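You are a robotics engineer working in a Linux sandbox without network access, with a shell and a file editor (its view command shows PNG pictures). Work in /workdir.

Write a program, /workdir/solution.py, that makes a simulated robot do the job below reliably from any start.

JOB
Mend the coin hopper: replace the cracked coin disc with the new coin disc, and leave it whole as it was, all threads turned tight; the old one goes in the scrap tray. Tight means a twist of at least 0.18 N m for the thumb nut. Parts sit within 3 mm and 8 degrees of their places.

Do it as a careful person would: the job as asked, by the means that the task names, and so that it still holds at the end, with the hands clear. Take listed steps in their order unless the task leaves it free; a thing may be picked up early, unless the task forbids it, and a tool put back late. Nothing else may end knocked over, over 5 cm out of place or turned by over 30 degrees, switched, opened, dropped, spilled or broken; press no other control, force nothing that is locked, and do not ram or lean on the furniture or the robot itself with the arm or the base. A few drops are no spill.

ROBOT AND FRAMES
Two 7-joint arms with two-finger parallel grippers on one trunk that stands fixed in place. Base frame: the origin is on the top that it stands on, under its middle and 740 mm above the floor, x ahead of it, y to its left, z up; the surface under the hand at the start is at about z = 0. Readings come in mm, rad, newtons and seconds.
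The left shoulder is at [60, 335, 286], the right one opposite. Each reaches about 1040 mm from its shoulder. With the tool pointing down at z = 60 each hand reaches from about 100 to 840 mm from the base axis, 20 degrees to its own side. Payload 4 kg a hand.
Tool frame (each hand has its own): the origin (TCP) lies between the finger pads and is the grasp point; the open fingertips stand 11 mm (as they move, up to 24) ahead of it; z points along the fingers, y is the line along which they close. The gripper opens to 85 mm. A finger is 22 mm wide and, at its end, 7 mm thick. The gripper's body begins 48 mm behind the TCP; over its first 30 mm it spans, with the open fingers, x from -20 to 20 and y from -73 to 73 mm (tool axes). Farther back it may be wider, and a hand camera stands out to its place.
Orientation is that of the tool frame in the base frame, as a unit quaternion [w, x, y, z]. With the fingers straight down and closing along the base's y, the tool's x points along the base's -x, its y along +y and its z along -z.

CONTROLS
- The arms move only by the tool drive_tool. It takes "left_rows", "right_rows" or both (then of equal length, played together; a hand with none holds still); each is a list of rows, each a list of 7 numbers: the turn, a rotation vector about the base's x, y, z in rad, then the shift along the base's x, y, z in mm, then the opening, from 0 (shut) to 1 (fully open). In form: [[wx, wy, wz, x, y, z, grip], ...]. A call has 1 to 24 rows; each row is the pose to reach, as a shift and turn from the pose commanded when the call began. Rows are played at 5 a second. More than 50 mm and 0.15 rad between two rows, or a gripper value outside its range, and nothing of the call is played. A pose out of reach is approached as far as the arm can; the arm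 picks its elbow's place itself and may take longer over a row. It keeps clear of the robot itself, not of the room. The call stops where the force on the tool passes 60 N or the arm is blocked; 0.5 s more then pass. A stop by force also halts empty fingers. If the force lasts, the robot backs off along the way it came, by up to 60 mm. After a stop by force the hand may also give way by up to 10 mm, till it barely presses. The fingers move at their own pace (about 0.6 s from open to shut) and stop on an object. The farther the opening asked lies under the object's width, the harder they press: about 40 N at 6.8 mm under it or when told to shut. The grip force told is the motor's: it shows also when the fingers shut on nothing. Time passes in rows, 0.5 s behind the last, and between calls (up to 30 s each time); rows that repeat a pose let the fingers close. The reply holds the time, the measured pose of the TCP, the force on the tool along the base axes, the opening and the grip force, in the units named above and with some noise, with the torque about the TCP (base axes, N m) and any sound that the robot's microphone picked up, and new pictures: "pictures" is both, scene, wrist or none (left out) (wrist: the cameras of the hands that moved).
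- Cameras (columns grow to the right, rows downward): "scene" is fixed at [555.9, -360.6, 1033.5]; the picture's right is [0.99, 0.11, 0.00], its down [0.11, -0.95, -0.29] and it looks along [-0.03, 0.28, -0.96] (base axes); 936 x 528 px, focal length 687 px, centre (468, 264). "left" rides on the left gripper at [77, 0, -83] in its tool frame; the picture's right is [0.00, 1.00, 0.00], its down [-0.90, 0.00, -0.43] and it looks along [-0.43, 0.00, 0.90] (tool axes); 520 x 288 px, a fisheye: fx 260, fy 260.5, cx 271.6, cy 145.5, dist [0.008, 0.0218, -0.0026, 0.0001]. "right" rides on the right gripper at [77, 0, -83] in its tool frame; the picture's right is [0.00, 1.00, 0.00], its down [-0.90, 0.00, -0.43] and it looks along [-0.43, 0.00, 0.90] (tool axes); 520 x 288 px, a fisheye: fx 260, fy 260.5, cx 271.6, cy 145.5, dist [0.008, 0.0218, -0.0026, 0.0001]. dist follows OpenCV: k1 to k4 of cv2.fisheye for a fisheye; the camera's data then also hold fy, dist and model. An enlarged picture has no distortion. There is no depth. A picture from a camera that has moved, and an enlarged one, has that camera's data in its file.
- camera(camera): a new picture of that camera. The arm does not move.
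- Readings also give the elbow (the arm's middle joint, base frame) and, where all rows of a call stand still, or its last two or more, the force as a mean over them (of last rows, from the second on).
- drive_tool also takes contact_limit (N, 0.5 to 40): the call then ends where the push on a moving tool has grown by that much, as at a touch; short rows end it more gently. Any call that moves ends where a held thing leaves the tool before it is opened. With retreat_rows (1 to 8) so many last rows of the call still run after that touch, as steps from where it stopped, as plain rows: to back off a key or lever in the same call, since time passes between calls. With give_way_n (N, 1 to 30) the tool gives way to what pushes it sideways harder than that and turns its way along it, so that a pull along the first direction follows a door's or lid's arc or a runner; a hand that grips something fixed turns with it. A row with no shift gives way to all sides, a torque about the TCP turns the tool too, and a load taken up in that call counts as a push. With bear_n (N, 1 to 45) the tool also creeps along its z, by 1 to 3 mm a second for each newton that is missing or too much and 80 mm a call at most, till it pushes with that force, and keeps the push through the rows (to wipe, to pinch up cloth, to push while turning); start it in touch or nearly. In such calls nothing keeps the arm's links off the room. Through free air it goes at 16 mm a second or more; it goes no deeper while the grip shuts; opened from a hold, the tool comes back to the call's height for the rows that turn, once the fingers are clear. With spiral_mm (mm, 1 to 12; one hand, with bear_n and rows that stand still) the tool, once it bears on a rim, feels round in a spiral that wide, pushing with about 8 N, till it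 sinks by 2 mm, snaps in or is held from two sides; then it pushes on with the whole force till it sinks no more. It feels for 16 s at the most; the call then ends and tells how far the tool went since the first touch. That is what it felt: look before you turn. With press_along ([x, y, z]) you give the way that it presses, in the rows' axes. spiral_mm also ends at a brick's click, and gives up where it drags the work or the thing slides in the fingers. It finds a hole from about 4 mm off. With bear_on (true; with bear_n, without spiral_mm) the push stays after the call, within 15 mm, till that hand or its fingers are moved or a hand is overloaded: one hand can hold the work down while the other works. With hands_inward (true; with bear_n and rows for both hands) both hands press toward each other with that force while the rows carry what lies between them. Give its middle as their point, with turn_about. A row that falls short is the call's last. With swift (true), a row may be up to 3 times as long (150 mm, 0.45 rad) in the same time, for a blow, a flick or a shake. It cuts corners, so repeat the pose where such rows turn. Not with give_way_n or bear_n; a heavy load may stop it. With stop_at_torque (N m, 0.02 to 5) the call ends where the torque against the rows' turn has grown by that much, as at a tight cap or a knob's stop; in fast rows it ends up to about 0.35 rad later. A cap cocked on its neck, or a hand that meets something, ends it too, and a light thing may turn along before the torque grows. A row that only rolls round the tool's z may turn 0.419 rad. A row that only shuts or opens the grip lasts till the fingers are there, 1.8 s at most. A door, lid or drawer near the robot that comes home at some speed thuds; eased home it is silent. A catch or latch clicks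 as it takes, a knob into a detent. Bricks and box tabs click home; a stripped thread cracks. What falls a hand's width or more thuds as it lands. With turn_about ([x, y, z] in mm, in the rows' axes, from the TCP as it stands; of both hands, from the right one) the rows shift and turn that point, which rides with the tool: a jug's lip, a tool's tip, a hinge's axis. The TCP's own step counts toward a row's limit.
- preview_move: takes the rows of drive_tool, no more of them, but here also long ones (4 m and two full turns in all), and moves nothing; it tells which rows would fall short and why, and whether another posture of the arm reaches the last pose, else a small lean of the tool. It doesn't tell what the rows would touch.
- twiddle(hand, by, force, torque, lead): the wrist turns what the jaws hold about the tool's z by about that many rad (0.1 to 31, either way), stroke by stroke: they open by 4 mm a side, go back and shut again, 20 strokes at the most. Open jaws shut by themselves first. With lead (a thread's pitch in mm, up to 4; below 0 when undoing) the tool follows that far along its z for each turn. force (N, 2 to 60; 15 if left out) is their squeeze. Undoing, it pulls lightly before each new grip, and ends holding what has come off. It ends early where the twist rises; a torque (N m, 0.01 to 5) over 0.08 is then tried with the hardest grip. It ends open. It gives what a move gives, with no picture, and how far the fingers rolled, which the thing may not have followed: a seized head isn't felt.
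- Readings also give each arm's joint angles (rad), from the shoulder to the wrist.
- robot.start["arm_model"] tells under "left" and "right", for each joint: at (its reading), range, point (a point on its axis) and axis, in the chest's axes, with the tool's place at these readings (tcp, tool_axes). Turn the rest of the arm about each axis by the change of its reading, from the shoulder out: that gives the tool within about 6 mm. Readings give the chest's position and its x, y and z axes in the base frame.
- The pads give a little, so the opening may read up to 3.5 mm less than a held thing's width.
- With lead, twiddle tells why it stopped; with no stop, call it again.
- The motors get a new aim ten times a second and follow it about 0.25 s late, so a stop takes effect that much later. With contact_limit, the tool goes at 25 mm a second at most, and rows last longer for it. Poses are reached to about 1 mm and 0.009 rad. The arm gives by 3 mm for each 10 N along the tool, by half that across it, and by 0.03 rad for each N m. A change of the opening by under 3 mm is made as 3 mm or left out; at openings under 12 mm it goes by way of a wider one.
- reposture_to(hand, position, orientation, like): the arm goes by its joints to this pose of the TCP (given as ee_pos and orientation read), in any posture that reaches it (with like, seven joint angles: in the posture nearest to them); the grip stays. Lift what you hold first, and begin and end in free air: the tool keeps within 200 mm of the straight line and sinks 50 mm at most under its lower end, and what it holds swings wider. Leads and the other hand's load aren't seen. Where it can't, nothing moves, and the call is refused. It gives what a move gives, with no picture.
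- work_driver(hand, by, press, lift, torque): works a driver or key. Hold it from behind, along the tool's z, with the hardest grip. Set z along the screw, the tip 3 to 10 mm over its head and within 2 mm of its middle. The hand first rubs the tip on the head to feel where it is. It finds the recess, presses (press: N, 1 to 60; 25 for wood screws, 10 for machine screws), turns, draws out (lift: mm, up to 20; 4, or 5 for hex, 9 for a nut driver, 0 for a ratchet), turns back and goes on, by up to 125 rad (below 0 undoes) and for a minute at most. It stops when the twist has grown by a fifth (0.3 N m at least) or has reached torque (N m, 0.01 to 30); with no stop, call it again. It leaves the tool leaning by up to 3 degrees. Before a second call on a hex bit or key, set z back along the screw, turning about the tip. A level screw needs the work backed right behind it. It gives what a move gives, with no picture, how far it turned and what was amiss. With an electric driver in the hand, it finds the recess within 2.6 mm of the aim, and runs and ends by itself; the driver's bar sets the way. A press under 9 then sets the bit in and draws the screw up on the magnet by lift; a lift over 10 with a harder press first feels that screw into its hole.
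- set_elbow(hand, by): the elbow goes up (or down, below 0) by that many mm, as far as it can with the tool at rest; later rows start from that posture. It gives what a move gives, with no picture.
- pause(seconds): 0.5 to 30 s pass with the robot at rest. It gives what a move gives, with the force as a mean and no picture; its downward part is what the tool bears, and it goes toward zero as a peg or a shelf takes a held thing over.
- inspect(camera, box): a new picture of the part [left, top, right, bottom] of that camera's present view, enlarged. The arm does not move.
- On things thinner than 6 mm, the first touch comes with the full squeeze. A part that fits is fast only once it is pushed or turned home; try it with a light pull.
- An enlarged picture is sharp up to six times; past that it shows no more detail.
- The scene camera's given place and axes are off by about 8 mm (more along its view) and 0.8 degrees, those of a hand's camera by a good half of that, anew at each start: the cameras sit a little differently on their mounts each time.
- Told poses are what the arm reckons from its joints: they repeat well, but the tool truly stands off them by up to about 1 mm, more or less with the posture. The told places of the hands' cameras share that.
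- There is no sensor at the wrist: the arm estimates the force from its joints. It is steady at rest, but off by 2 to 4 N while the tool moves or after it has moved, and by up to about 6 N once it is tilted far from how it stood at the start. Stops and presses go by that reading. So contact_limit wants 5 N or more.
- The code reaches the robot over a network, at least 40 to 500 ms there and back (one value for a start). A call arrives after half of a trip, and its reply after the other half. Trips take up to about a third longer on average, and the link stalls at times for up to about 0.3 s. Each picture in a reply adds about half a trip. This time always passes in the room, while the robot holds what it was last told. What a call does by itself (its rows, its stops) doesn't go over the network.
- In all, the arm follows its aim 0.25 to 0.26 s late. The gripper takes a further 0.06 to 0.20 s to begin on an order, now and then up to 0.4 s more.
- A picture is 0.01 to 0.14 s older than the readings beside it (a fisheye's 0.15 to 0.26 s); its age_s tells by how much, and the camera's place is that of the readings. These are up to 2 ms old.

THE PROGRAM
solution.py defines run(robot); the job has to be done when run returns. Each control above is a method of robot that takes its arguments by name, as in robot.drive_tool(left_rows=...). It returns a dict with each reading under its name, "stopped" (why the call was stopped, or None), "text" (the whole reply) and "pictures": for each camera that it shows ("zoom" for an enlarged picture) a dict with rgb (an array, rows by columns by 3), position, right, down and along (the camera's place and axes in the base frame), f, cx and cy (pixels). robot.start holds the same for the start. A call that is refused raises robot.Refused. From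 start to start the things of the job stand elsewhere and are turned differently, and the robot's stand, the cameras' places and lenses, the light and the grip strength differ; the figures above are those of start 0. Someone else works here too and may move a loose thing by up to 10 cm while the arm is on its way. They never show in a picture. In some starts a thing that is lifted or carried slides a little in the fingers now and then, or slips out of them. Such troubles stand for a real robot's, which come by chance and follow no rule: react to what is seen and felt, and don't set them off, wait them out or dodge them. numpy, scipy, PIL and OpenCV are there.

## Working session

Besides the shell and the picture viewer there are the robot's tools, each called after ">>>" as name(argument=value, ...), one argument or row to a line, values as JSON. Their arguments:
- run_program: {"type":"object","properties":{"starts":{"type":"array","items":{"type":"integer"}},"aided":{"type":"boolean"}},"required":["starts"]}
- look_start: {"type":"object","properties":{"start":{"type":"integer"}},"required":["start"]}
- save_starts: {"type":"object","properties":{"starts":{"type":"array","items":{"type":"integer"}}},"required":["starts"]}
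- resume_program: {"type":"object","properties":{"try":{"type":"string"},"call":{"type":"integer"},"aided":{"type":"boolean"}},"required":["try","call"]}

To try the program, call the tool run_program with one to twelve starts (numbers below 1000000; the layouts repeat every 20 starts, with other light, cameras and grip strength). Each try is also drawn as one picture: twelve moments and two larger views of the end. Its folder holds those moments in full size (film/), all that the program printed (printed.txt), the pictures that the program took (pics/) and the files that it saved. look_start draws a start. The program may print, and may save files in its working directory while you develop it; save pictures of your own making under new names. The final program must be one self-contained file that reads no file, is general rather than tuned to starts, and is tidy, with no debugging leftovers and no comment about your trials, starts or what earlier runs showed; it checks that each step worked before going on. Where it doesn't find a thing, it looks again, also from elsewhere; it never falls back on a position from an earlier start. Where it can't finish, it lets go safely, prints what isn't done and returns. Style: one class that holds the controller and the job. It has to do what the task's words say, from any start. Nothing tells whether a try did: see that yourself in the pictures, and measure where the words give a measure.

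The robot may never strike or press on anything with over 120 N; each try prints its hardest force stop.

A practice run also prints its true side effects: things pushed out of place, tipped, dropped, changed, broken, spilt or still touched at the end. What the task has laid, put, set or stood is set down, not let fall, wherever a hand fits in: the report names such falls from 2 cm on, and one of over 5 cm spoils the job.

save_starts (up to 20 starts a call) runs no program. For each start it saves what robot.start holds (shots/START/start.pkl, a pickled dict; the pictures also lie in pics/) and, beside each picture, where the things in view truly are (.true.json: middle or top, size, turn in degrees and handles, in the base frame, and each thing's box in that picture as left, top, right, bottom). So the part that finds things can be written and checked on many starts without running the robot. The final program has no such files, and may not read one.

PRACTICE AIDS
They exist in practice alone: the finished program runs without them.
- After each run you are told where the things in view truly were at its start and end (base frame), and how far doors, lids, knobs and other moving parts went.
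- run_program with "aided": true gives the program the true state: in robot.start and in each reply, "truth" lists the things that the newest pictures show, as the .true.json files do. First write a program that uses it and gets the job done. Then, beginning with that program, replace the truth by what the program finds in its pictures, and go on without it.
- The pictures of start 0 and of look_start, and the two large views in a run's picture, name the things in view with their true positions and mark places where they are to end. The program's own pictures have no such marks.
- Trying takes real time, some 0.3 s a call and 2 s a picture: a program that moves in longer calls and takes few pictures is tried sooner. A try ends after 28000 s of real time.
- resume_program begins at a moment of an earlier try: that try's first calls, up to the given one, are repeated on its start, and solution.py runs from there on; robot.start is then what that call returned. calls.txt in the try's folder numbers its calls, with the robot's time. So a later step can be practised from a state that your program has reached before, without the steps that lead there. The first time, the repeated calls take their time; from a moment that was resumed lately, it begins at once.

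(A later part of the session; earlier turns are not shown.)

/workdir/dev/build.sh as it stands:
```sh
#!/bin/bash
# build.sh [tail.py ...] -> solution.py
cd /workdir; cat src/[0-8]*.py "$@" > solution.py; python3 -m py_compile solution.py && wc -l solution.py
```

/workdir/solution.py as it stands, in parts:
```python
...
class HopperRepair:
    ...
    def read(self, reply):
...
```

```bash
cd /workdir && bash dev/build.sh && wc -l solution.py && md5sum solution.py && python -c "import ast;ast.parse(open('solution.py').read())" && grep -n "truth\|open(\|pickle\|imwrite\|\.save" solution.py | head
```

```text
1924 solution.py
1924 solution.py
4232c066b8e0519aae01a4c184cfd494  solution.py
```

>>> run_program(
  starts=[380,381,382,383,384,385,386,387,388,389,390,391],
)

```text
start 380: the program ran to its end; ended at 733 s after 382 calls; force stops 0; side effects: none; picture: runs/059_start380/film.png
truly, at the start (base frame, mm): coin disc middle [713.0, -104.0, 10.0], turned 101.0 degrees; stirrer middle [500.0, -20.0, 72.0], turned 0.0 degrees; hopper bowl middle [500.0, -20.0, 81.0], turned 0.0 degrees; spindle cap middle [500.0, -20.0, 89.0], turned 0.0 degrees; thumb nut middle [412.0, -20.0, 67.0], turned 0.0 degrees; thumb nut middle [588.0, -20.0, 67.0], turned 0.0 degrees; cracked coin disc middle [500.0, -20.0, 56.0], turned 0.0 degrees; scrap top [757.0, 100.0, 4.0], turned 23.0 degrees; coin hopper leaflet middle [409.0, 181.0, 133.0], turned -2.0 degrees
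truly, at the end (base frame, mm): coin disc middle [500.0, -20.0, 56.0], turned 90.0 degrees; stirrer middle [500.0, -21.0, 72.0], turned 0.0 degrees; hopper bowl middle [500.0, -20.0, 81.0], turned 0.0 degrees; spindle cap middle [500.0, -20.0, 89.0], turned 0.0 degrees; thumb nut middle [412.0, -20.0, 67.0], turned 72.0 degrees; thumb nut middle [588.0, -20.0, 67.0], turned 71.0 degrees; cracked coin disc middle [750.0, 97.0, 14.0], turned 23.0 degrees; scrap top [757.0, 100.0, 4.0], turned 23.0 degrees; coin hopper leaflet middle [409.0, 181.0, 133.0], turned -2.0 degrees; scrap tray middle [757.0, 100.0, 18.0], turned 23.0 degrees
Done: find the hopper.
Done: calibrate the hand camera.
Done: find the new disc and the tray.
Done: take off the first thumb nut.
Done: take off the second thumb nut.
Done: take off the bowl.
Done: take off the spindle cap.
Done: take off the stirrer.
Done: lay the cracked disc in the scrap tray.
Done: fit the new coin disc.
Done: fit the stirrer.
Done: fit the spindle cap.
Done: fit the bowl.
Done: fit the first thumb nut.
Done: fit the second thumb nut.
Done: clear the hands.
The hopper is mended.

start 381: the program ran to its end; ended at 905 s after 390 calls; force stops 0; side effects: none; picture: runs/059_start381/film.png
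truly, at the start (base frame, mm): coin disc middle [567.0, 58.0, 10.0], turned 40.0 degrees; stirrer middle [400.0, -20.0, 72.0], turned 0.0 degrees; hopper bowl middle [400.0, -20.0, 81.0], turned 0.0 degrees; spindle cap middle [400.0, -20.0, 89.0], turned 0.0 degrees; thumb nut middle [312.0, -20.0, 67.0], turned 0.0 degrees; thumb nut middle [488.0, -20.0, 67.0], turned 0.0 degrees; cracked coin disc middle [400.0, -20.0, 56.0], turned 0.0 degrees; scrap top [724.0, -44.0, 4.0], turned -26.0 degrees; coin hopper leaflet middle [455.0, 282.0, 133.0], turned -15.0 degrees; scrap tray middle [724.0, -44.0, 18.0], turned -26.0 degrees
truly, at the end (base frame, mm): coin disc middle [400.0, -20.0, 56.0], turned 90.0 degrees; stirrer middle [400.0, -20.0, 72.0], turned 0.0 degrees; hopper bowl middle [400.0, -20.0, 81.0], turned 0.0 degrees; spindle cap middle [400.0, -20.0, 89.0], turned 0.0 degrees; thumb nut middle [312.0, -20.0, 67.0], turned -139.0 degrees; thumb nut middle [488.0, -20.0, 67.0], turned 73.0 degrees; cracked coin disc middle [715.0, -48.0, 14.0], turned -26.0 degrees; scrap top [724.0, -44.0, 4.0], turned -26.0 degrees; coin hopper leaflet middle [455.0, 282.0, 133.0], turned -15.0 degrees; scrap tray middle [724.0, -44.0, 18.0], turned -26.0 degrees
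Done: find the hopper.
Done: calibrate the hand camera.
Done: find the new disc and the tray.
Done: take off the first thumb nut.
Done: take off the second thumb nut.
Done: take off the bowl.
Done: take off the spindle cap.
Done: take off the stirrer.
Done: lay the cracked disc in the scrap tray.
Done: fit the new coin disc.
Done: fit the stirrer.
Done: fit the spindle cap.
Done: fit the bowl.
Done: fit the first thumb nut.
Done: fit the second thumb nut.
Done: clear the hands.
The hopper is mended.

start 382: the program ran to its end; ended at 805 s after 381 calls; force stops 0; side effects: none; picture: runs/059_start382/film.png
truly, at the start (base frame, mm): coin disc middle [562.0, -153.0, 10.0], turned 57.0 degrees; stirrer middle [400.0, -20.0, 72.0], turned 0.0 degrees; hopper bowl middle [400.0, -20.0, 81.0], turned 0.0 degrees; spindle cap middle [400.0, -20.0, 89.0], turned 0.0 degrees; thumb nut middle [312.0, -20.0, 67.0], turned 0.0 degrees; thumb nut middle [488.0, -20.0, 67.0], turned 0.0 degrees; cracked coin disc middle [400.0, -20.0, 56.0], turned 0.0 degrees; scrap top [779.0, 41.0, 4.0], turned 25.0 degrees; coin hopper leaflet middle [418.0, 174.0, 133.0], turned -4.0 degrees
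truly, at the end (base frame, mm): coin disc middle [400.0, -20.0, 56.0], turned 90.0 degrees; stirrer middle [400.0, -20.0, 72.0], turned 0.0 degrees; hopper bowl middle [400.0, -20.0, 81.0], turned 0.0 degrees; spindle cap middle [400.0, -20.0, 89.0], turned 1.0 degrees; thumb nut middle [312.0, -20.0, 67.0], turned -101.0 degrees; thumb nut middle [488.0, -20.0, 67.0], turned 75.0 degrees; cracked coin disc middle [772.0, 38.0, 14.0], turned 25.0 degrees; scrap top [779.0, 41.0, 4.0], turned 25.0 degrees; coin hopper leaflet middle [418.0, 174.0, 133.0], turned -4.0 degrees
Done: find the hopper.
Done: calibrate the hand camera.
Done: find the new disc and the tray.
Done: take off the first thumb nut.
Done: take off the second thumb nut.
Done: take off the bowl.
Done: take off the spindle cap.
Done: take off the stirrer.
Done: lay the cracked disc in the scrap tray.
Done: fit the new coin disc.
Done: fit the stirrer.
Done: fit the spindle cap.
Done: fit the bowl.
Done: fit the first thumb nut.
Done: fit the second thumb nut.
Done: clear the hands.
The hopper is mended.

start 383: the program ran to its end; ended at 845 s after 383 calls; force stops 0; side effects: none; picture: runs/059_start383/film.png
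truly, at the start (base frame, mm): coin disc middle [430.0, -99.0, 10.0], turned -29.0 degrees; stirrer middle [600.0, 20.0, 72.0], turned 180.0 degrees; hopper bowl middle [600.0, 20.0, 81.0], turned 180.0 degrees; spindle cap middle [600.0, 20.0, 89.0], turned 180.0 degrees; thumb nut middle [688.0, 20.0, 67.0], turned 180.0 degrees; thumb nut middle [512.0, 20.0, 67.0], turned 180.0 degrees; cracked coin disc middle [600.0, 20.0, 56.0], turned 180.0 degrees; scrap top [255.0, 64.0, 4.0], turned 168.0 degrees; coin hopper leaflet middle [711.0, -293.0, 133.0], turned 175.0 degrees; scrap tray middle [255.0, 64.0, 18.0], turned 168.0 degrees
truly, at the end (base frame, mm): coin disc middle [600.0, 19.0, 56.0], turned 0.0 degrees; stirrer middle [600.0, 20.0, 72.0], turned -180.0 degrees; hopper bowl middle [601.0, 20.0, 81.0], turned 180.0 degrees; spindle cap middle [600.0, 20.0, 89.0], turned 180.0 degrees; thumb nut middle [688.0, 20.0, 67.0], turned 39.0 degrees; thumb nut middle [512.0, 20.0, 67.0], turned -126.0 degrees; cracked coin disc middle [256.0, 62.0, 14.0], turned 148.0 degrees; scrap top [255.0, 64.0, 4.0], turned 168.0 degrees; coin hopper leaflet middle [711.0, -293.0, 133.0], turned 175.0 degrees; scrap tray middle [255.0, 64.0, 18.0], turned 168.0 degrees
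Done: find the hopper.
Done: calibrate the hand camera.
Done: find the new disc and the tray.
Done: take off the first thumb nut.
Done: take off the second thumb nut.
Done: take off the bowl.
Done: take off the spindle cap.
Done: take off the stirrer.
Done: lay the cracked disc in the scrap tray.
Done: fit the new coin disc.
Done: fit the stirrer.
Done: fit the spindle cap.
Done: fit the bowl.
Done: fit the first thumb nut.
Done: fit the second thumb nut.
Done: clear the hands.
The hopper is mended.

start 384: the program ran to its end; ended at 1145 s after 572 calls; force stops 0; side effects: none; picture: runs/059_start384/film.png
truly, at the start (base frame, mm): coin disc middle [492.0, -174.0, 10.0], turned 172.0 degrees; stirrer middle [400.0, -20.0, 72.0], turned 0.0 degrees; hopper bowl middle [400.0, -20.0, 81.0], turned 0.0 degrees; spindle cap middle [400.0, -20.0, 89.0], turned 0.0 degrees; thumb nut middle [312.0, -20.0, 67.0], turned 0.0 degrees; thumb nut middle [488.0, -20.0, 67.0], turned 0.0 degrees; cracked coin disc middle [400.0, -20.0, 56.0], turned 0.0 degrees; scrap top [675.0, 91.0, 4.0], turned 0.0 degrees; coin hopper leaflet middle [289.0, 172.0, 133.0], turned -1.0 degrees
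truly, at the end (base frame, mm): coin disc middle [400.0, -20.0, 56.0], turned 180.0 degrees; stirrer middle [400.0, -20.0, 72.0], turned 0.0 degrees; hopper bowl middle [401.0, -20.0, 81.0], turned 0.0 degrees; spindle cap middle [400.0, -20.0, 89.0], turned -1.0 degrees; thumb nut middle [312.0, -20.0, 67.0], turned 84.0 degrees; thumb nut middle [488.0, -20.0, 67.0], turned 85.0 degrees; cracked coin disc middle [676.0, 90.0, 14.0], turned 0.0 degrees; scrap top [675.0, 91.0, 4.0], turned 0.0 degrees; coin hopper leaflet middle [289.0, 172.0, 133.0], turned -1.0 degrees; scrap tray middle [675.0, 91.0, 18.0], turned 0.0 degrees
Done: find the hopper.
Done: calibrate the hand camera.
Done: find the new disc and the tray.
Done: take off the first thumb nut.
Done: take off the second thumb nut.
Done: take off the bowl.
Done: take off the spindle cap.
Done: take off the stirrer.
Done: lay the cracked disc in the scrap tray.
Done: fit the new coin disc.
Done: fit the stirrer.
Done: fit the spindle cap.
Done: fit the bowl.
Trouble: the first thumb nut slipped out of the fingers.
Done: fit the first thumb nut.
Done: fit the second thumb nut.
Done: clear the hands.
The hopper is mended.

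start 385: the program ran to its end; ended at 784 s after 380 calls; force stops 0; side effects: none; picture: runs/059_start385/film.png
truly, at the start (base frame, mm): coin disc middle [597.0, -184.0, 10.0], turned 43.0 degrees; stirrer middle [500.0, -20.0, 72.0], turned 0.0 degrees; hopper bowl middle [500.0, -20.0, 81.0], turned 0.0 degrees; spindle cap middle [500.0, -20.0, 89.0], turned 0.0 degrees; thumb nut middle [412.0, -20.0, 67.0], turned 0.0 degrees; thumb nut middle [588.0, -20.0, 67.0], turned 0.0 degrees; cracked coin disc middle [500.0, -20.0, 56.0], turned 0.0 degrees; scrap top [823.0, 138.0, 4.0], turned 16.0 degrees; coin hopper leaflet middle [426.0, 203.0, 133.0], turned 14.0 degrees
truly, at the end (base frame, mm): coin disc middle [500.0, -20.0, 56.0], turned 90.0 degrees; stirrer middle [500.0, -20.0, 72.0], turned 0.0 degrees; hopper bowl middle [501.0, -20.0, 81.0], turned 0.0 degrees; spindle cap middle [500.0, -20.0, 89.0], turned 0.0 degrees; thumb nut middle [412.0, -20.0, 67.0], turned 76.0 degrees; thumb nut middle [588.0, -20.0, 67.0], turned 30.0 degrees; cracked coin disc middle [829.0, 148.0, 14.0], turned 76.0 degrees; scrap top [823.0, 138.0, 4.0], turned 16.0 degrees; coin hopper leaflet middle [426.0, 203.0, 133.0], turned 14.0 degrees; scrap tray middle [823.0, 138.0, 18.0], turned 16.0 degrees
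Done: find the hopper.
Done: calibrate the hand camera.
Done: find the new disc and the tray.
Done: take off the first thumb nut.
Done: take off the second thumb nut.
Done: take off the bowl.
Done: take off the spindle cap.
Done: take off the stirrer.
Done: lay the cracked disc in the scrap tray.
Done: fit the new coin disc.
Done: fit the stirrer.
Done: fit the spindle cap.
Done: fit the bowl.
Done: fit the first thumb nut.
Done: fit the second thumb nut.
Done: clear the hands.
The hopper is mended.

start 386: the program ran to its end; ended at 1220 s after 601 calls; force stops 0; side effects: none; picture: runs/059_start386/film.png
truly, at the start (base frame, mm): coin disc middle [214.0, -79.0, 10.0], turned 80.0 degrees; stirrer middle [230.0, 150.0, 72.0], turned -90.0 degrees; hopper bowl middle [230.0, 150.0, 81.0], turned -90.0 degrees; spindle cap middle [230.0, 150.0, 89.0], turned -90.0 degrees; thumb nut middle [230.0, 238.0, 67.0], turned -90.0 degrees; thumb nut middle [230.0, 62.0, 67.0], turned -90.0 degrees; cracked coin disc middle [230.0, 150.0, 56.0], turned -90.0 degrees; scrap top [335.0, -233.0, 4.0], turned -107.0 degrees; coin hopper leaflet middle [417.0, 228.0, 133.0], turned -86.0 degrees; scrap tray middle [335.0, -233.0, 18.0], turned -107.0 degrees
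truly, at the end (base frame, mm): coin disc middle [230.0, 150.0, 56.0], turned 90.0 degrees; stirrer middle [230.0, 150.0, 72.0], turned -90.0 degrees; hopper bowl middle [230.0, 151.0, 81.0], turned -90.0 degrees; spindle cap middle [230.0, 150.0, 89.0], turned -90.0 degrees; thumb nut middle [230.0, 238.0, 67.0], turned -52.0 degrees; thumb nut middle [230.0, 62.0, 67.0], turned -75.0 degrees; cracked coin disc middle [336.0, -232.0, 14.0], turned -137.0 degrees; scrap top [335.0, -233.0, 4.0], turned -107.0 degrees; coin hopper leaflet middle [417.0, 228.0, 133.0], turned -86.0 degrees
Done: find the hopper.
Done: calibrate the hand camera.
Done: find the new disc and the tray.
Done: take off the first thumb nut.
Done: take off the second thumb nut.
Done: take off the bowl.
Done: take off the spindle cap.
Done: take off the stirrer.
Done: lay the cracked disc in the scrap tray.
Done: fit the new coin disc.
Done: fit the stirrer.
Done: fit the spindle cap.
Done: fit the bowl.
Done: fit the first thumb nut.
Done: fit the second thumb nut.
Done: clear the hands.
The hopper is mended.

start 387: the program ran to its end; ended at 1001 s after 552 calls; force stops 0; side effects: none; picture: runs/059_start387/film.png
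truly, at the start (base frame, mm): coin disc middle [154.0, -219.0, 10.0], turned 38.0 degrees; stirrer middle [180.0, 0.0, 72.0], turned -90.0 degrees; hopper bowl middle [180.0, 0.0, 81.0], turned -90.0 degrees; spindle cap middle [180.0, 0.0, 89.0], turned -90.0 degrees; thumb nut middle [180.0, 88.0, 67.0], turned -90.0 degrees; thumb nut middle [180.0, -88.0, 67.0], turned -90.0 degrees; cracked coin disc middle [180.0, 0.0, 56.0], turned -90.0 degrees; scrap top [338.0, -316.0, 4.0], turned -88.0 degrees; coin hopper leaflet middle [484.0, -10.0, 133.0], turned -89.0 degrees; scrap tray middle [338.0, -316.0, 18.0], turned -88.0 degrees
truly, at the end (base frame, mm): coin disc middle [180.0, 0.0, 56.0], turned 0.0 degrees; stirrer middle [180.0, 0.0, 72.0], turned -90.0 degrees; hopper bowl middle [180.0, 0.0, 81.0], turned -90.0 degrees; spindle cap middle [180.0, 0.0, 89.0], turned -90.0 degrees; thumb nut middle [180.0, 88.0, 67.0], turned -35.0 degrees; thumb nut middle [180.0, -88.0, 67.0], turned -26.0 degrees; cracked coin disc middle [339.0, -310.0, 14.0], turned -98.0 degrees; scrap top [338.0, -316.0, 4.0], turned -88.0 degrees; coin hopper leaflet middle [484.0, -10.0, 133.0], turned -89.0 degrees; scrap tray middle [338.0, -316.0, 18.0], turned -88.0 degrees
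Done: find the hopper.
Done: calibrate the hand camera.
Done: find the new disc and the tray.
Done: take off the first thumb nut.
Done: take off the second thumb nut.
Done: take off the bowl.
Done: take off the spindle cap.
Done: take off the stirrer.
Done: lay the cracked disc in the scrap tray.
Done: fit the new coin disc.
Done: fit the stirrer.
Done: fit the spindle cap.
Done: fit the bowl.
Done: fit the first thumb nut.
Done: fit the second thumb nut.
Done: clear the hands.
The hopper is mended.

start 388: the program ran to its end; ended at 750 s after 377 calls; force stops 0; side effects: none; picture: runs/059_start388/film.png
truly, at the start (base frame, mm): coin disc middle [612.0, 49.0, 10.0], turned 73.0 degrees; stirrer middle [400.0, -20.0, 72.0], turned 0.0 degrees; hopper bowl middle [400.0, -20.0, 81.0], turned 0.0 degrees; spindle cap middle [400.0, -20.0, 89.0], turned 0.0 degrees; thumb nut middle [312.0, -20.0, 67.0], turned 0.0 degrees; thumb nut middle [488.0, -20.0, 67.0], turned 0.0 degrees; cracked coin disc middle [400.0, -20.0, 56.0], turned 0.0 degrees; scrap top [563.0, -200.0, 4.0], turned 74.0 degrees; coin hopper leaflet middle [428.0, 274.0, 133.0], turned 10.0 degrees; scrap tray middle [563.0, -200.0, 18.0], turned 74.0 degrees
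truly, at the end (base frame, mm): coin disc middle [400.0, -20.0, 56.0], turned 90.0 degrees; stirrer middle [400.0, -20.0, 72.0], turned 0.0 degrees; hopper bowl middle [401.0, -20.0, 81.0], turned 0.0 degrees; spindle cap middle [400.0, -20.0, 89.0], turned 0.0 degrees; thumb nut middle [312.0, -20.0, 67.0], turned -104.0 degrees; thumb nut middle [488.0, -20.0, 67.0], turned 61.0 degrees; cracked coin disc middle [564.0, -199.0, 14.0], turned -16.0 degrees; scrap top [563.0, -200.0, 4.0], turned 74.0 degrees; coin hopper leaflet middle [428.0, 274.0, 133.0], turned 10.0 degrees; scrap tray middle [563.0, -200.0, 18.0], turned 74.0 degrees
Done: find the hopper.
Done: calibrate the hand camera.
Done: find the new disc and the tray.
Done: take off the first thumb nut.
Done: take off the second thumb nut.
Done: take off the bowl.
Done: take off the spindle cap.
Done: take off the stirrer.
Done: lay the cracked disc in the scrap tray.
Done: fit the new coin disc.
Done: fit the stirrer.
Done: fit the spindle cap.
Done: fit the bowl.
Done: fit the first thumb nut.
Done: fit the second thumb nut.
Done: clear the hands.
The hopper is mended.

start 389: the program ran to its end; ended at 894 s after 435 calls; force stops 0; side effects: none; picture: runs/059_start389/film.png
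truly, at the start (base frame, mm): coin disc middle [125.0, 88.0, 10.0], turned -28.0 degrees; stirrer middle [280.0, 200.0, 72.0], turned -90.0 degrees; hopper bowl middle [280.0, 200.0, 81.0], turned -90.0 degrees; spindle cap middle [280.0, 200.0, 89.0], turned -90.0 degrees; thumb nut middle [280.0, 288.0, 67.0], turned -90.0 degrees; thumb nut middle [280.0, 112.0, 67.0], turned -90.0 degrees; cracked coin disc middle [280.0, 200.0, 56.0], turned -90.0 degrees; scrap top [295.0, -188.0, 4.0], turned -112.0 degrees; coin hopper leaflet middle [488.0, 287.0, 133.0], turned -92.0 degrees; scrap tray middle [295.0, -188.0, 18.0], turned -112.0 degrees
truly, at the end (base frame, mm): coin disc middle [280.0, 200.0, 56.0], turned 0.0 degrees; stirrer middle [280.0, 200.0, 72.0], turned -91.0 degrees; hopper bowl middle [280.0, 201.0, 81.0], turned -90.0 degrees; spindle cap middle [280.0, 200.0, 89.0], turned -90.0 degrees; thumb nut middle [280.0, 288.0, 67.0], turned 81.0 degrees; thumb nut middle [280.0, 112.0, 67.0], turned -39.0 degrees; cracked coin disc middle [297.0, -187.0, 14.0], turned -142.0 degrees; scrap top [295.0, -188.0, 4.0], turned -112.0 degrees; coin hopper leaflet middle [488.0, 287.0, 133.0], turned -92.0 degrees
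Done: find the hopper.
Done: calibrate the hand camera.
Done: find the new disc and the tray.
Done: take off the first thumb nut.
Done: take off the second thumb nut.
Done: take off the bowl.
Done: take off the spindle cap.
Done: take off the stirrer.
Done: lay the cracked disc in the scrap tray.
Done: fit the new coin disc.
Done: fit the stirrer.
Done: fit the spindle cap.
Done: fit the bowl.
Done: fit the first thumb nut.
Done: fit the second thumb nut.
Done: clear the hands.
The hopper is mended.

start 390: the program ran to its end; ended at 744 s after 386 calls; force stops 0; side effects: none; picture: runs/059_start390/film.png
truly, at the start (base frame, mm): coin disc middle [697.0, -134.0, 10.0], turned -76.0 degrees; stirrer middle [400.0, -20.0, 72.0], turned 0.0 degrees; hopper bowl middle [400.0, -20.0, 81.0], turned 0.0 degrees; spindle cap middle [400.0, -20.0, 89.0], turned 0.0 degrees; thumb nut middle [312.0, -20.0, 67.0], turned 0.0 degrees; thumb nut middle [488.0, -20.0, 67.0], turned 0.0 degrees; cracked coin disc middle [400.0, -20.0, 56.0], turned 0.0 degrees; scrap top [642.0, 32.0, 4.0], turned 79.0 degrees; coin hopper leaflet middle [464.0, 249.0, 133.0], turned -7.0 degrees
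truly, at the end (base frame, mm): coin disc middle [400.0, -20.0, 56.0], turned -90.0 degrees; stirrer middle [400.0, -20.0, 72.0], turned 0.0 degrees; hopper bowl middle [400.0, -20.0, 81.0], turned 0.0 degrees; spindle cap middle [400.0, -20.0, 89.0], turned 1.0 degrees; thumb nut middle [312.0, -20.0, 67.0], turned -176.0 degrees; thumb nut middle [488.0, -20.0, 67.0], turned 76.0 degrees; cracked coin disc middle [643.0, 33.0, 14.0], turned -11.0 degrees; scrap top [642.0, 32.0, 4.0], turned 79.0 degrees; coin hopper leaflet middle [464.0, 249.0, 133.0], turned -7.0 degrees; scrap tray middle [642.0, 32.0, 18.0], turned 79.0 degrees
Done: find the hopper.
Done: calibrate the hand camera.
Done: find the new disc and the tray.
Done: take off the first thumb nut.
Done: take off the second thumb nut.
Done: take off the bowl.
Done: take off the spindle cap.
Done: take off the stirrer.
Done: lay the cracked disc in the scrap tray.
Done: fit the new coin disc.
Done: fit the stirrer.
Done: fit the spindle cap.
Done: fit the bowl.
Done: fit the first thumb nut.
Done: fit the second thumb nut.
Done: clear the hands.
The hopper is mended.

start 391: the program ran to its end; ended at 881 s after 389 calls; force stops 0; side effects: none; picture: runs/059_start391/film.png
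truly, at the start (base frame, mm): coin disc middle [492.0, -179.0, 10.0], turned 102.0 degrees; stirrer middle [400.0, -20.0, 72.0], turned 0.0 degrees; hopper bowl middle [400.0, -20.0, 81.0], turned 0.0 degrees; spindle cap middle [400.0, -20.0, 89.0], turned 0.0 degrees; thumb nut middle [312.0, -20.0, 67.0], turned 0.0 degrees; thumb nut middle [488.0, -20.0, 67.0], turned 0.0 degrees; cracked coin disc middle [400.0, -20.0, 56.0], turned 0.0 degrees; scrap top [772.0, -11.0, 4.0], turned 10.0 degrees; coin hopper leaflet middle [510.0, 263.0, 133.0], turned 13.0 degrees
truly, at the end (base frame, mm): coin disc middle [400.0, -20.0, 56.0], turned 90.0 degrees; stirrer middle [400.0, -20.0, 72.0], turned 0.0 degrees; hopper bowl middle [400.0, -20.0, 81.0], turned 0.0 degrees; spindle cap middle [400.0, -20.0, 89.0], turned 0.0 degrees; thumb nut middle [312.0, -20.0, 67.0], turned -102.0 degrees; thumb nut middle [488.0, -20.0, 67.0], turned 74.0 degrees; cracked coin disc middle [765.0, -13.0, 14.0], turned 10.0 degrees; scrap top [772.0, -11.0, 4.0], turned 10.0 degrees; coin hopper leaflet middle [510.0, 263.0, 133.0], turned 13.0 degrees; scrap tray middle [772.0, -11.0, 18.0], turned 10.0 degrees
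Done: find the hopper.
Done: calibrate the hand camera.
Done: find the new disc and the tray.
Done: take off the first thumb nut.
Done: take off the second thumb nut.
Done: take off the bowl.
Done: take off the spindle cap.
Done: take off the stirrer.
Done: lay the cracked disc in the scrap tray.
Done: fit the new coin disc.
Done: fit the stirrer.
Done: fit the spindle cap.
Done: fit the bowl.
Done: fit the first thumb nut.
Done: fit the second thumb nut.
Done: clear the hands.
The hopper is mended.
```

View /workdir/runs/059_start384/film.png

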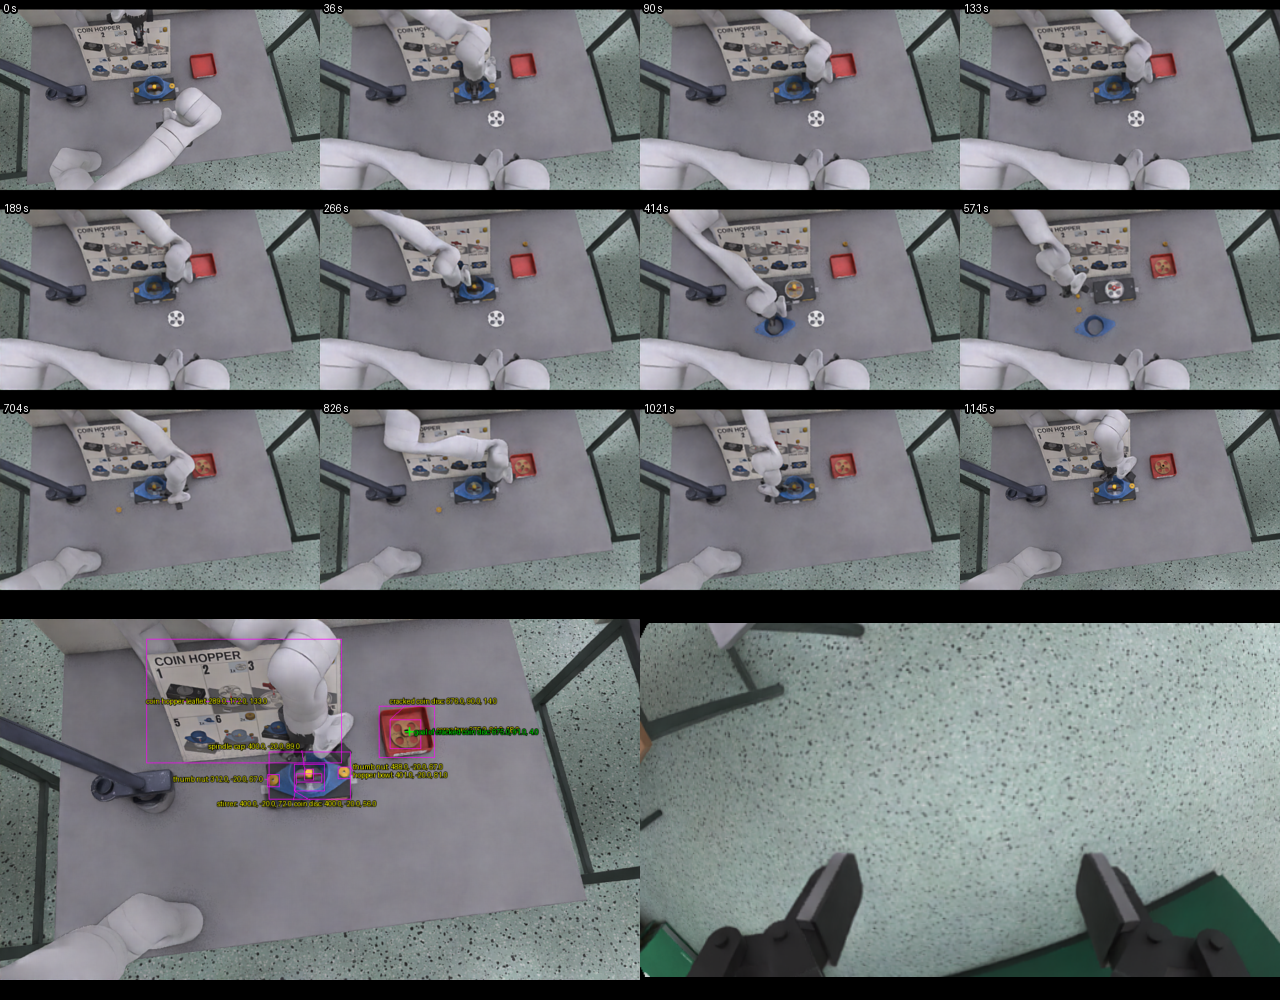

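```bash
cd /workdir && cp solution.py final_059.py && ls runs/059_start380 && grep -n -i "twiddle" runs/059_start380/calls.txt | tail -8 | cut -c1-400; tail -30 runs/059_start380/calls.txt | cut -c1-260
```

```text
calls.txt
film
film.png
pics
printed.txt
solution.py
353 650.6 s drive_tool
354 654.0 s drive_tool
355 657.3 s drive_tool
356 660.9 s drive_tool
357 664.3 s drive_tool
358 667.7 s drive_tool
359 671.0 s drive_tool
360 674.8 s drive_tool
361 678.0 s drive_tool
362 681.4 s drive_tool
363 684.6 s drive_tool
364 688.4 s drive_tool
365 691.6 s drive_tool
366 695.2 s drive_tool
367 698.7 s drive_tool
368 702.5 s drive_tool
369 705.7 s drive_tool
370 709.3 s drive_tool
371 712.5 s drive_tool
372 715.3 s drive_tool
373 716.8 s drive_tool
374 718.3 s drive_tool
375 720.4 s drive_tool
376 723.9 s drive_tool
377 726.6 s drive_tool
378 728.1 s drive_tool
379 729.1 s drive_tool
380 730.2 s drive_tool
381 730.3 s inspect
382 732.7 s drive_tool
```

>>> run_program(
  starts=[392,393,394,395,396,397,398,399],
)

```text
start 392: the program ran to its end; ended at 857 s after 380 calls; force stops 0; side effects: none; picture: runs/060_start392/film.png
truly, at the start (base frame, mm): coin disc middle [557.0, 40.0, 10.0], turned 20.0 degrees; stirrer middle [400.0, -20.0, 72.0], turned 0.0 degrees; hopper bowl middle [400.0, -20.0, 81.0], turned 0.0 degrees; spindle cap middle [400.0, -20.0, 89.0], turned 0.0 degrees; thumb nut middle [312.0, -20.0, 67.0], turned 0.0 degrees; thumb nut middle [488.0, -20.0, 67.0], turned 0.0 degrees; cracked coin disc middle [400.0, -20.0, 56.0], turned 0.0 degrees; scrap top [708.0, -85.0, 4.0], turned 17.0 degrees; coin hopper leaflet middle [466.0, 256.0, 133.0], turned 0.0 degrees; scrap tray middle [708.0, -85.0, 18.0], turned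 17.0 degrees
truly, at the end (base frame, mm): coin disc middle [400.0, -20.0, 56.0], turned 0.0 degrees; stirrer middle [400.0, -20.0, 72.0], turned 0.0 degrees; hopper bowl middle [399.0, -20.0, 81.0], turned 0.0 degrees; spindle cap middle [400.0, -20.0, 89.0], turned 1.0 degrees; thumb nut middle [312.0, -20.0, 67.0], turned -104.0 degrees; thumb nut middle [488.0, -20.0, 67.0], turned 73.0 degrees; cracked coin disc middle [709.0, -84.0, 14.0], turned 17.0 degrees; scrap top [708.0, -85.0, 4.0], turned 17.0 degrees; coin hopper leaflet middle [466.0, 256.0, 133.0], turned 0.0 degrees; scrap tray middle [708.0, -85.0, 18.0], turned 17.0 degrees
Done: find the hopper.
Done: calibrate the hand camera.
Done: find the new disc and the tray.
Done: take off the first thumb nut.
Done: take off the second thumb nut.
Done: take off the bowl.
Done: take off the spindle cap.
Done: take off the stirrer.
Done: lay the cracked disc in the scrap tray.
Done: fit the new coin disc.
Done: fit the stirrer.
Done: fit the spindle cap.
Done: fit the bowl.
Done: fit the first thumb nut.
Done: fit the second thumb nut.
Done: clear the hands.
The hopper is mended.

start 393: the program ran to its end; ended at 949 s after 529 calls; force stops 0; side effects: none; picture: runs/060_start393/film.png
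truly, at the start (base frame, mm): coin disc middle [211.0, -268.0, 10.0], turned 58.0 degrees; stirrer middle [180.0, 0.0, 72.0], turned -90.0 degrees; hopper bowl middle [180.0, 0.0, 81.0], turned -90.0 degrees; spindle cap middle [180.0, 0.0, 89.0], turned -90.0 degrees; thumb nut middle [180.0, 88.0, 67.0], turned -90.0 degrees; thumb nut middle [180.0, -88.0, 67.0], turned -90.0 degrees; cracked coin disc middle [180.0, 0.0, 56.0], turned -90.0 degrees; scrap top [19.0, -157.0, 4.0], turned 71.0 degrees; coin hopper leaflet middle [468.0, 68.0, 133.0], turned -82.0 degrees
truly, at the end (base frame, mm): coin disc middle [180.0, 0.0, 56.0], turned 0.0 degrees; stirrer middle [180.0, -1.0, 72.0], turned -90.0 degrees; hopper bowl middle [180.0, 0.0, 81.0], turned -90.0 degrees; spindle cap middle [180.0, 0.0, 89.0], turned -90.0 degrees; thumb nut middle [180.0, 88.0, 67.0], turned -70.0 degrees; thumb nut middle [180.0, -88.0, 67.0], turned -24.0 degrees; cracked coin disc middle [18.0, -167.0, 14.0], turned 1.0 degrees; scrap top [19.0, -157.0, 4.0], turned 71.0 degrees; scrap tray middle [19.0, -157.0, 18.0], turned 71.0 degrees; coin hopper leaflet middle [468.0, 68.0, 133.0], turned -82.0 degrees
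Done: find the hopper.
Done: calibrate the hand camera.
Done: find the new disc and the tray.
Done: take off the first thumb nut.
Done: take off the second thumb nut.
Done: take off the bowl.
Done: take off the spindle cap.
Done: take off the stirrer.
Done: lay the cracked disc in the scrap tray.
Done: fit the new coin disc.
Done: fit the stirrer.
Done: fit the spindle cap.
Done: fit the bowl.
Done: fit the first thumb nut.
Done: fit the second thumb nut.
Done: clear the hands.
The hopper is mended.

start 394: the program ran to its end; ended at 818 s after 388 calls; force stops 0; side effects: none; picture: runs/060_start394/film.png
truly, at the start (base frame, mm): coin disc middle [550.0, -202.0, 10.0], turned 49.0 degrees; stirrer middle [400.0, -20.0, 72.0], turned 0.0 degrees; hopper bowl middle [400.0, -20.0, 81.0], turned 0.0 degrees; spindle cap middle [400.0, -20.0, 89.0], turned 0.0 degrees; thumb nut middle [312.0, -20.0, 67.0], turned 0.0 degrees; thumb nut middle [488.0, -20.0, 67.0], turned 0.0 degrees; cracked coin disc middle [400.0, -20.0, 56.0], turned 0.0 degrees; scrap top [625.0, 32.0, 4.0], turned 29.0 degrees; coin hopper leaflet middle [481.0, 260.0, 133.0], turned -4.0 degrees; scrap tray middle [625.0, 32.0, 18.0], turned 29.0 degrees
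truly, at the end (base frame, mm): coin disc middle [400.0, -20.0, 56.0], turned 90.0 degrees; stirrer middle [400.0, -20.0, 72.0], turned 0.0 degrees; hopper bowl middle [401.0, -20.0, 81.0], turned 0.0 degrees; spindle cap middle [400.0, -20.0, 89.0], turned 1.0 degrees; thumb nut middle [312.0, -20.0, 67.0], turned -175.0 degrees; thumb nut middle [488.0, -20.0, 67.0], turned 120.0 degrees; cracked coin disc middle [625.0, 33.0, 14.0], turned 29.0 degrees; scrap top [625.0, 32.0, 4.0], turned 29.0 degrees; coin hopper leaflet middle [481.0, 260.0, 133.0], turned -4.0 degrees; scrap tray middle [625.0, 32.0, 18.0], turned 29.0 degrees
Done: find the hopper.
Done: calibrate the hand camera.
Done: find the new disc and the tray.
Done: take off the first thumb nut.
Done: take off the second thumb nut.
Done: take off the bowl.
Done: take off the spindle cap.
Done: take off the stirrer.
Done: lay the cracked disc in the scrap tray.
Done: fit the new coin disc.
Done: fit the stirrer.
Done: fit the spindle cap.
Done: fit the bowl.
Done: fit the first thumb nut.
Done: fit the second thumb nut.
Done: clear the hands.
The hopper is mended.

start 395: the program ran to its end; ended at 758 s after 383 calls; force stops 0; side effects: none; picture: runs/060_start395/film.png
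truly, at the start (base frame, mm): coin disc middle [156.0, 46.0, 10.0], turned 170.0 degrees; stirrer middle [339.0, 156.0, 72.0], turned -135.0 degrees; hopper bowl middle [339.0, 156.0, 81.0], turned -135.0 degrees; spindle cap middle [339.0, 156.0, 89.0], turned -135.0 degrees; thumb nut middle [402.0, 218.0, 67.0], turned -135.0 degrees; thumb nut middle [277.0, 93.0, 67.0], turned -135.0 degrees; cracked coin disc middle [339.0, 156.0, 56.0], turned -135.0 degrees; scrap top [79.0, -120.0, 4.0], turned -150.0 degrees; coin hopper leaflet middle [503.0, 10.0, 133.0], turned -142.0 degrees; scrap tray middle [79.0, -120.0, 18.0], turned -150.0 degrees
truly, at the end (base frame, mm): coin disc middle [340.0, 156.0, 56.0], turned -135.0 degrees; stirrer middle [340.0, 156.0, 72.0], turned -135.0 degrees; hopper bowl middle [340.0, 156.0, 81.0], turned -135.0 degrees; spindle cap middle [339.0, 156.0, 89.0], turned -135.0 degrees; thumb nut middle [402.0, 218.0, 67.0], turned 84.0 degrees; thumb nut middle [277.0, 93.0, 67.0], turned 100.0 degrees; cracked coin disc middle [74.0, -125.0, 14.0], turned -130.0 degrees; scrap top [79.0, -120.0, 4.0], turned -150.0 degrees; coin hopper leaflet middle [503.0, 10.0, 133.0], turned -142.0 degrees
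Done: find the hopper.
Done: calibrate the hand camera.
Done: find the new disc and the tray.
Done: take off the first thumb nut.
Done: take off the second thumb nut.
Done: take off the bowl.
Done: take off the spindle cap.
Done: take off the stirrer.
Done: lay the cracked disc in the scrap tray.
Done: fit the new coin disc.
Done: fit the stirrer.
Done: fit the spindle cap.
Done: fit the bowl.
Done: fit the first thumb nut.
Done: fit the second thumb nut.
Done: clear the hands.
The hopper is mended.

start 396: the program ran to its end; ended at 768 s after 391 calls; force stops 0; side effects: none; picture: runs/060_start396/film.png
truly, at the start (base frame, mm): coin disc middle [597.0, -34.0, 10.0], turned -163.0 degrees; stirrer middle [400.0, -20.0, 72.0], turned 0.0 degrees; hopper bowl middle [400.0, -20.0, 81.0], turned 0.0 degrees; spindle cap middle [400.0, -20.0, 89.0], turned 0.0 degrees; thumb nut middle [312.0, -20.0, 67.0], turned 0.0 degrees; thumb nut middle [488.0, -20.0, 67.0], turned 0.0 degrees; cracked coin disc middle [400.0, -20.0, 56.0], turned 0.0 degrees; scrap top [754.0, 32.0, 4.0], turned -15.0 degrees; coin hopper leaflet middle [391.0, 205.0, 133.0], turned 5.0 degrees; scrap tray middle [754.0, 32.0, 18.0], turned -15.0 degrees
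truly, at the end (base frame, mm): coin disc middle [400.0, -20.0, 56.0], turned -180.0 degrees; stirrer middle [400.0, -20.0, 72.0], turned 0.0 degrees; hopper bowl middle [401.0, -20.0, 81.0], turned 0.0 degrees; spindle cap middle [400.0, -20.0, 89.0], turned 1.0 degrees; thumb nut middle [312.0, -20.0, 67.0], turned -103.0 degrees; thumb nut middle [488.0, -20.0, 67.0], turned 76.0 degrees; cracked coin disc middle [764.0, 38.0, 14.0], turned 25.0 degrees; scrap top [754.0, 32.0, 4.0], turned -15.0 degrees; coin hopper leaflet middle [391.0, 205.0, 133.0], turned 5.0 degrees; scrap tray middle [754.0, 32.0, 18.0], turned -15.0 degrees
Done: find the hopper.
Done: calibrate the hand camera.
Done: find the new disc and the tray.
Done: take off the first thumb nut.
Done: take off the second thumb nut.
Done: take off the bowl.
Done: take off the spindle cap.
Done: take off the stirrer.
Done: lay the cracked disc in the scrap tray.
Done: fit the new coin disc.
Done: fit the stirrer.
Done: fit the spindle cap.
Done: fit the bowl.
Done: fit the first thumb nut.
Done: fit the second thumb nut.
Done: clear the hands.
The hopper is mended.

start 397: the program ran to its end; ended at 906 s after 387 calls; force stops 0; side effects: none; picture: runs/060_start397/film.png
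truly, at the start (base frame, mm): coin disc middle [619.0, -60.0, 10.0], turned 91.0 degrees; stirrer middle [400.0, -20.0, 72.0], turned 0.0 degrees; hopper bowl middle [400.0, -20.0, 81.0], turned 0.0 degrees; spindle cap middle [400.0, -20.0, 89.0], turned 0.0 degrees; thumb nut middle [312.0, -20.0, 67.0], turned 0.0 degrees; thumb nut middle [488.0, -20.0, 67.0], turned 0.0 degrees; cracked coin disc middle [400.0, -20.0, 56.0], turned 0.0 degrees; scrap top [770.0, -24.0, 4.0], turned -21.0 degrees; coin hopper leaflet middle [406.0, 244.0, 133.0], turned 15.0 degrees
truly, at the end (base frame, mm): coin disc middle [400.0, -20.0, 56.0], turned 90.0 degrees; stirrer middle [400.0, -20.0, 72.0], turned 0.0 degrees; hopper bowl middle [400.0, -20.0, 81.0], turned 0.0 degrees; spindle cap middle [400.0, -20.0, 89.0], turned 0.0 degrees; thumb nut middle [312.0, -20.0, 67.0], turned -101.0 degrees; thumb nut middle [488.0, -20.0, 67.0], turned 76.0 degrees; cracked coin disc middle [771.0, -23.0, 14.0], turned -1.0 degrees; scrap top [770.0, -24.0, 4.0], turned -21.0 degrees; coin hopper leaflet middle [406.0, 244.0, 133.0], turned 15.0 degrees; scrap tray middle [770.0, -24.0, 18.0], turned -21.0 degrees
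Done: find the hopper.
Done: calibrate the hand camera.
Done: find the new disc and the tray.
Done: take off the first thumb nut.
Done: take off the second thumb nut.
Done: take off the bowl.
Done: take off the spindle cap.
Done: take off the stirrer.
Done: lay the cracked disc in the scrap tray.
Done: fit the new coin disc.
Done: fit the stirrer.
Done: fit the spindle cap.
Done: fit the bowl.
Done: fit the first thumb nut.
Done: fit the second thumb nut.
Done: clear the hands.
The hopper is mended.

start 398: the program ran to its end; ended at 912 s after 402 calls; force stops 0; side effects: none; picture: runs/060_start398/film.png
truly, at the start (base frame, mm): coin disc middle [747.0, -113.0, 10.0], turned 115.0 degrees; stirrer middle [500.0, -20.0, 72.0], turned 0.0 degrees; hopper bowl middle [500.0, -20.0, 81.0], turned 0.0 degrees; spindle cap middle [500.0, -20.0, 89.0], turned 0.0 degrees; thumb nut middle [412.0, -20.0, 67.0], turned 0.0 degrees; thumb nut middle [588.0, -20.0, 67.0], turned 0.0 degrees; cracked coin disc middle [500.0, -20.0, 56.0], turned 0.0 degrees; scrap top [667.0, 102.0, 4.0], turned -137.0 degrees; coin hopper leaflet middle [461.0, 308.0, 133.0], turned -2.0 degrees; scrap tray middle [667.0, 102.0, 18.0], turned -137.0 degrees
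truly, at the end (base frame, mm): coin disc middle [500.0, -20.0, 56.0], turned -180.0 degrees; stirrer middle [500.0, -20.0, 72.0], turned 0.0 degrees; hopper bowl middle [500.0, -21.0, 81.0], turned 0.0 degrees; spindle cap middle [500.0, -20.0, 89.0], turned 0.0 degrees; thumb nut middle [412.0, -20.0, 67.0], turned 60.0 degrees; thumb nut middle [588.0, -20.0, 67.0], turned 81.0 degrees; cracked coin disc middle [668.0, 102.0, 14.0], turned 43.0 degrees; scrap top [667.0, 102.0, 4.0], turned -137.0 degrees; scrap tray middle [667.0, 102.0, 18.0], turned -137.0 degrees; coin hopper leaflet middle [461.0, 308.0, 133.0], turned -2.0 degrees
Done: find the hopper.
Done: calibrate the hand camera.
Done: find the new disc and the tray.
Done: take off the first thumb nut.
Done: take off the second thumb nut.
Done: take off the bowl.
Done: take off the spindle cap.
Done: take off the stirrer.
Done: lay the cracked disc in the scrap tray.
Done: fit the new coin disc.
Done: fit the stirrer.
Done: fit the spindle cap.
Done: fit the bowl.
Done: fit the first thumb nut.
Done: fit the second thumb nut.
Done: clear the hands.
The hopper is mended.

start 399: the program ran to its end; ended at 962 s after 526 calls; force stops 0; side effects: none; picture: runs/060_start399/film.png
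truly, at the start (base frame, mm): coin disc middle [110.0, 24.0, 10.0], turned -173.0 degrees; stirrer middle [230.0, 150.0, 72.0], turned -90.0 degrees; hopper bowl middle [230.0, 150.0, 81.0], turned -90.0 degrees; spindle cap middle [230.0, 150.0, 89.0], turned -90.0 degrees; thumb nut middle [230.0, 238.0, 67.0], turned -90.0 degrees; thumb nut middle [230.0, 62.0, 67.0], turned -90.0 degrees; cracked coin disc middle [230.0, 150.0, 56.0], turned -90.0 degrees; scrap top [224.0, -189.0, 4.0], turned -111.0 degrees; coin hopper leaflet middle [563.0, 191.0, 133.0], turned -89.0 degrees; scrap tray middle [224.0, -189.0, 18.0], turned -111.0 degrees
truly, at the end (base frame, mm): coin disc middle [230.0, 150.0, 56.0], turned 90.0 degrees; stirrer middle [230.0, 150.0, 72.0], turned -90.0 degrees; hopper bowl middle [230.0, 150.0, 81.0], turned -90.0 degrees; spindle cap middle [230.0, 150.0, 89.0], turned -90.0 degrees; thumb nut middle [230.0, 238.0, 67.0], turned -122.0 degrees; thumb nut middle [230.0, 62.0, 67.0], turned -34.0 degrees; cracked coin disc middle [216.0, -193.0, 14.0], turned -141.0 degrees; scrap top [224.0, -189.0, 4.0], turned -111.0 degrees; coin hopper leaflet middle [563.0, 191.0, 133.0], turned -89.0 degrees
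Done: find the hopper.
Done: calibrate the hand camera.
Done: find the new disc and the tray.
Done: take off the first thumb nut.
Done: take off the second thumb nut.
Done: take off the bowl.
Done: take off the spindle cap.
Done: take off the stirrer.
Done: lay the cracked disc in the scrap tray.
Done: fit the new coin disc.
Done: fit the stirrer.
Done: fit the spindle cap.
Done: fit the bowl.
Done: fit the first thumb nut.
Done: fit the second thumb nut.
Done: clear the hands.
The hopper is mended.
```

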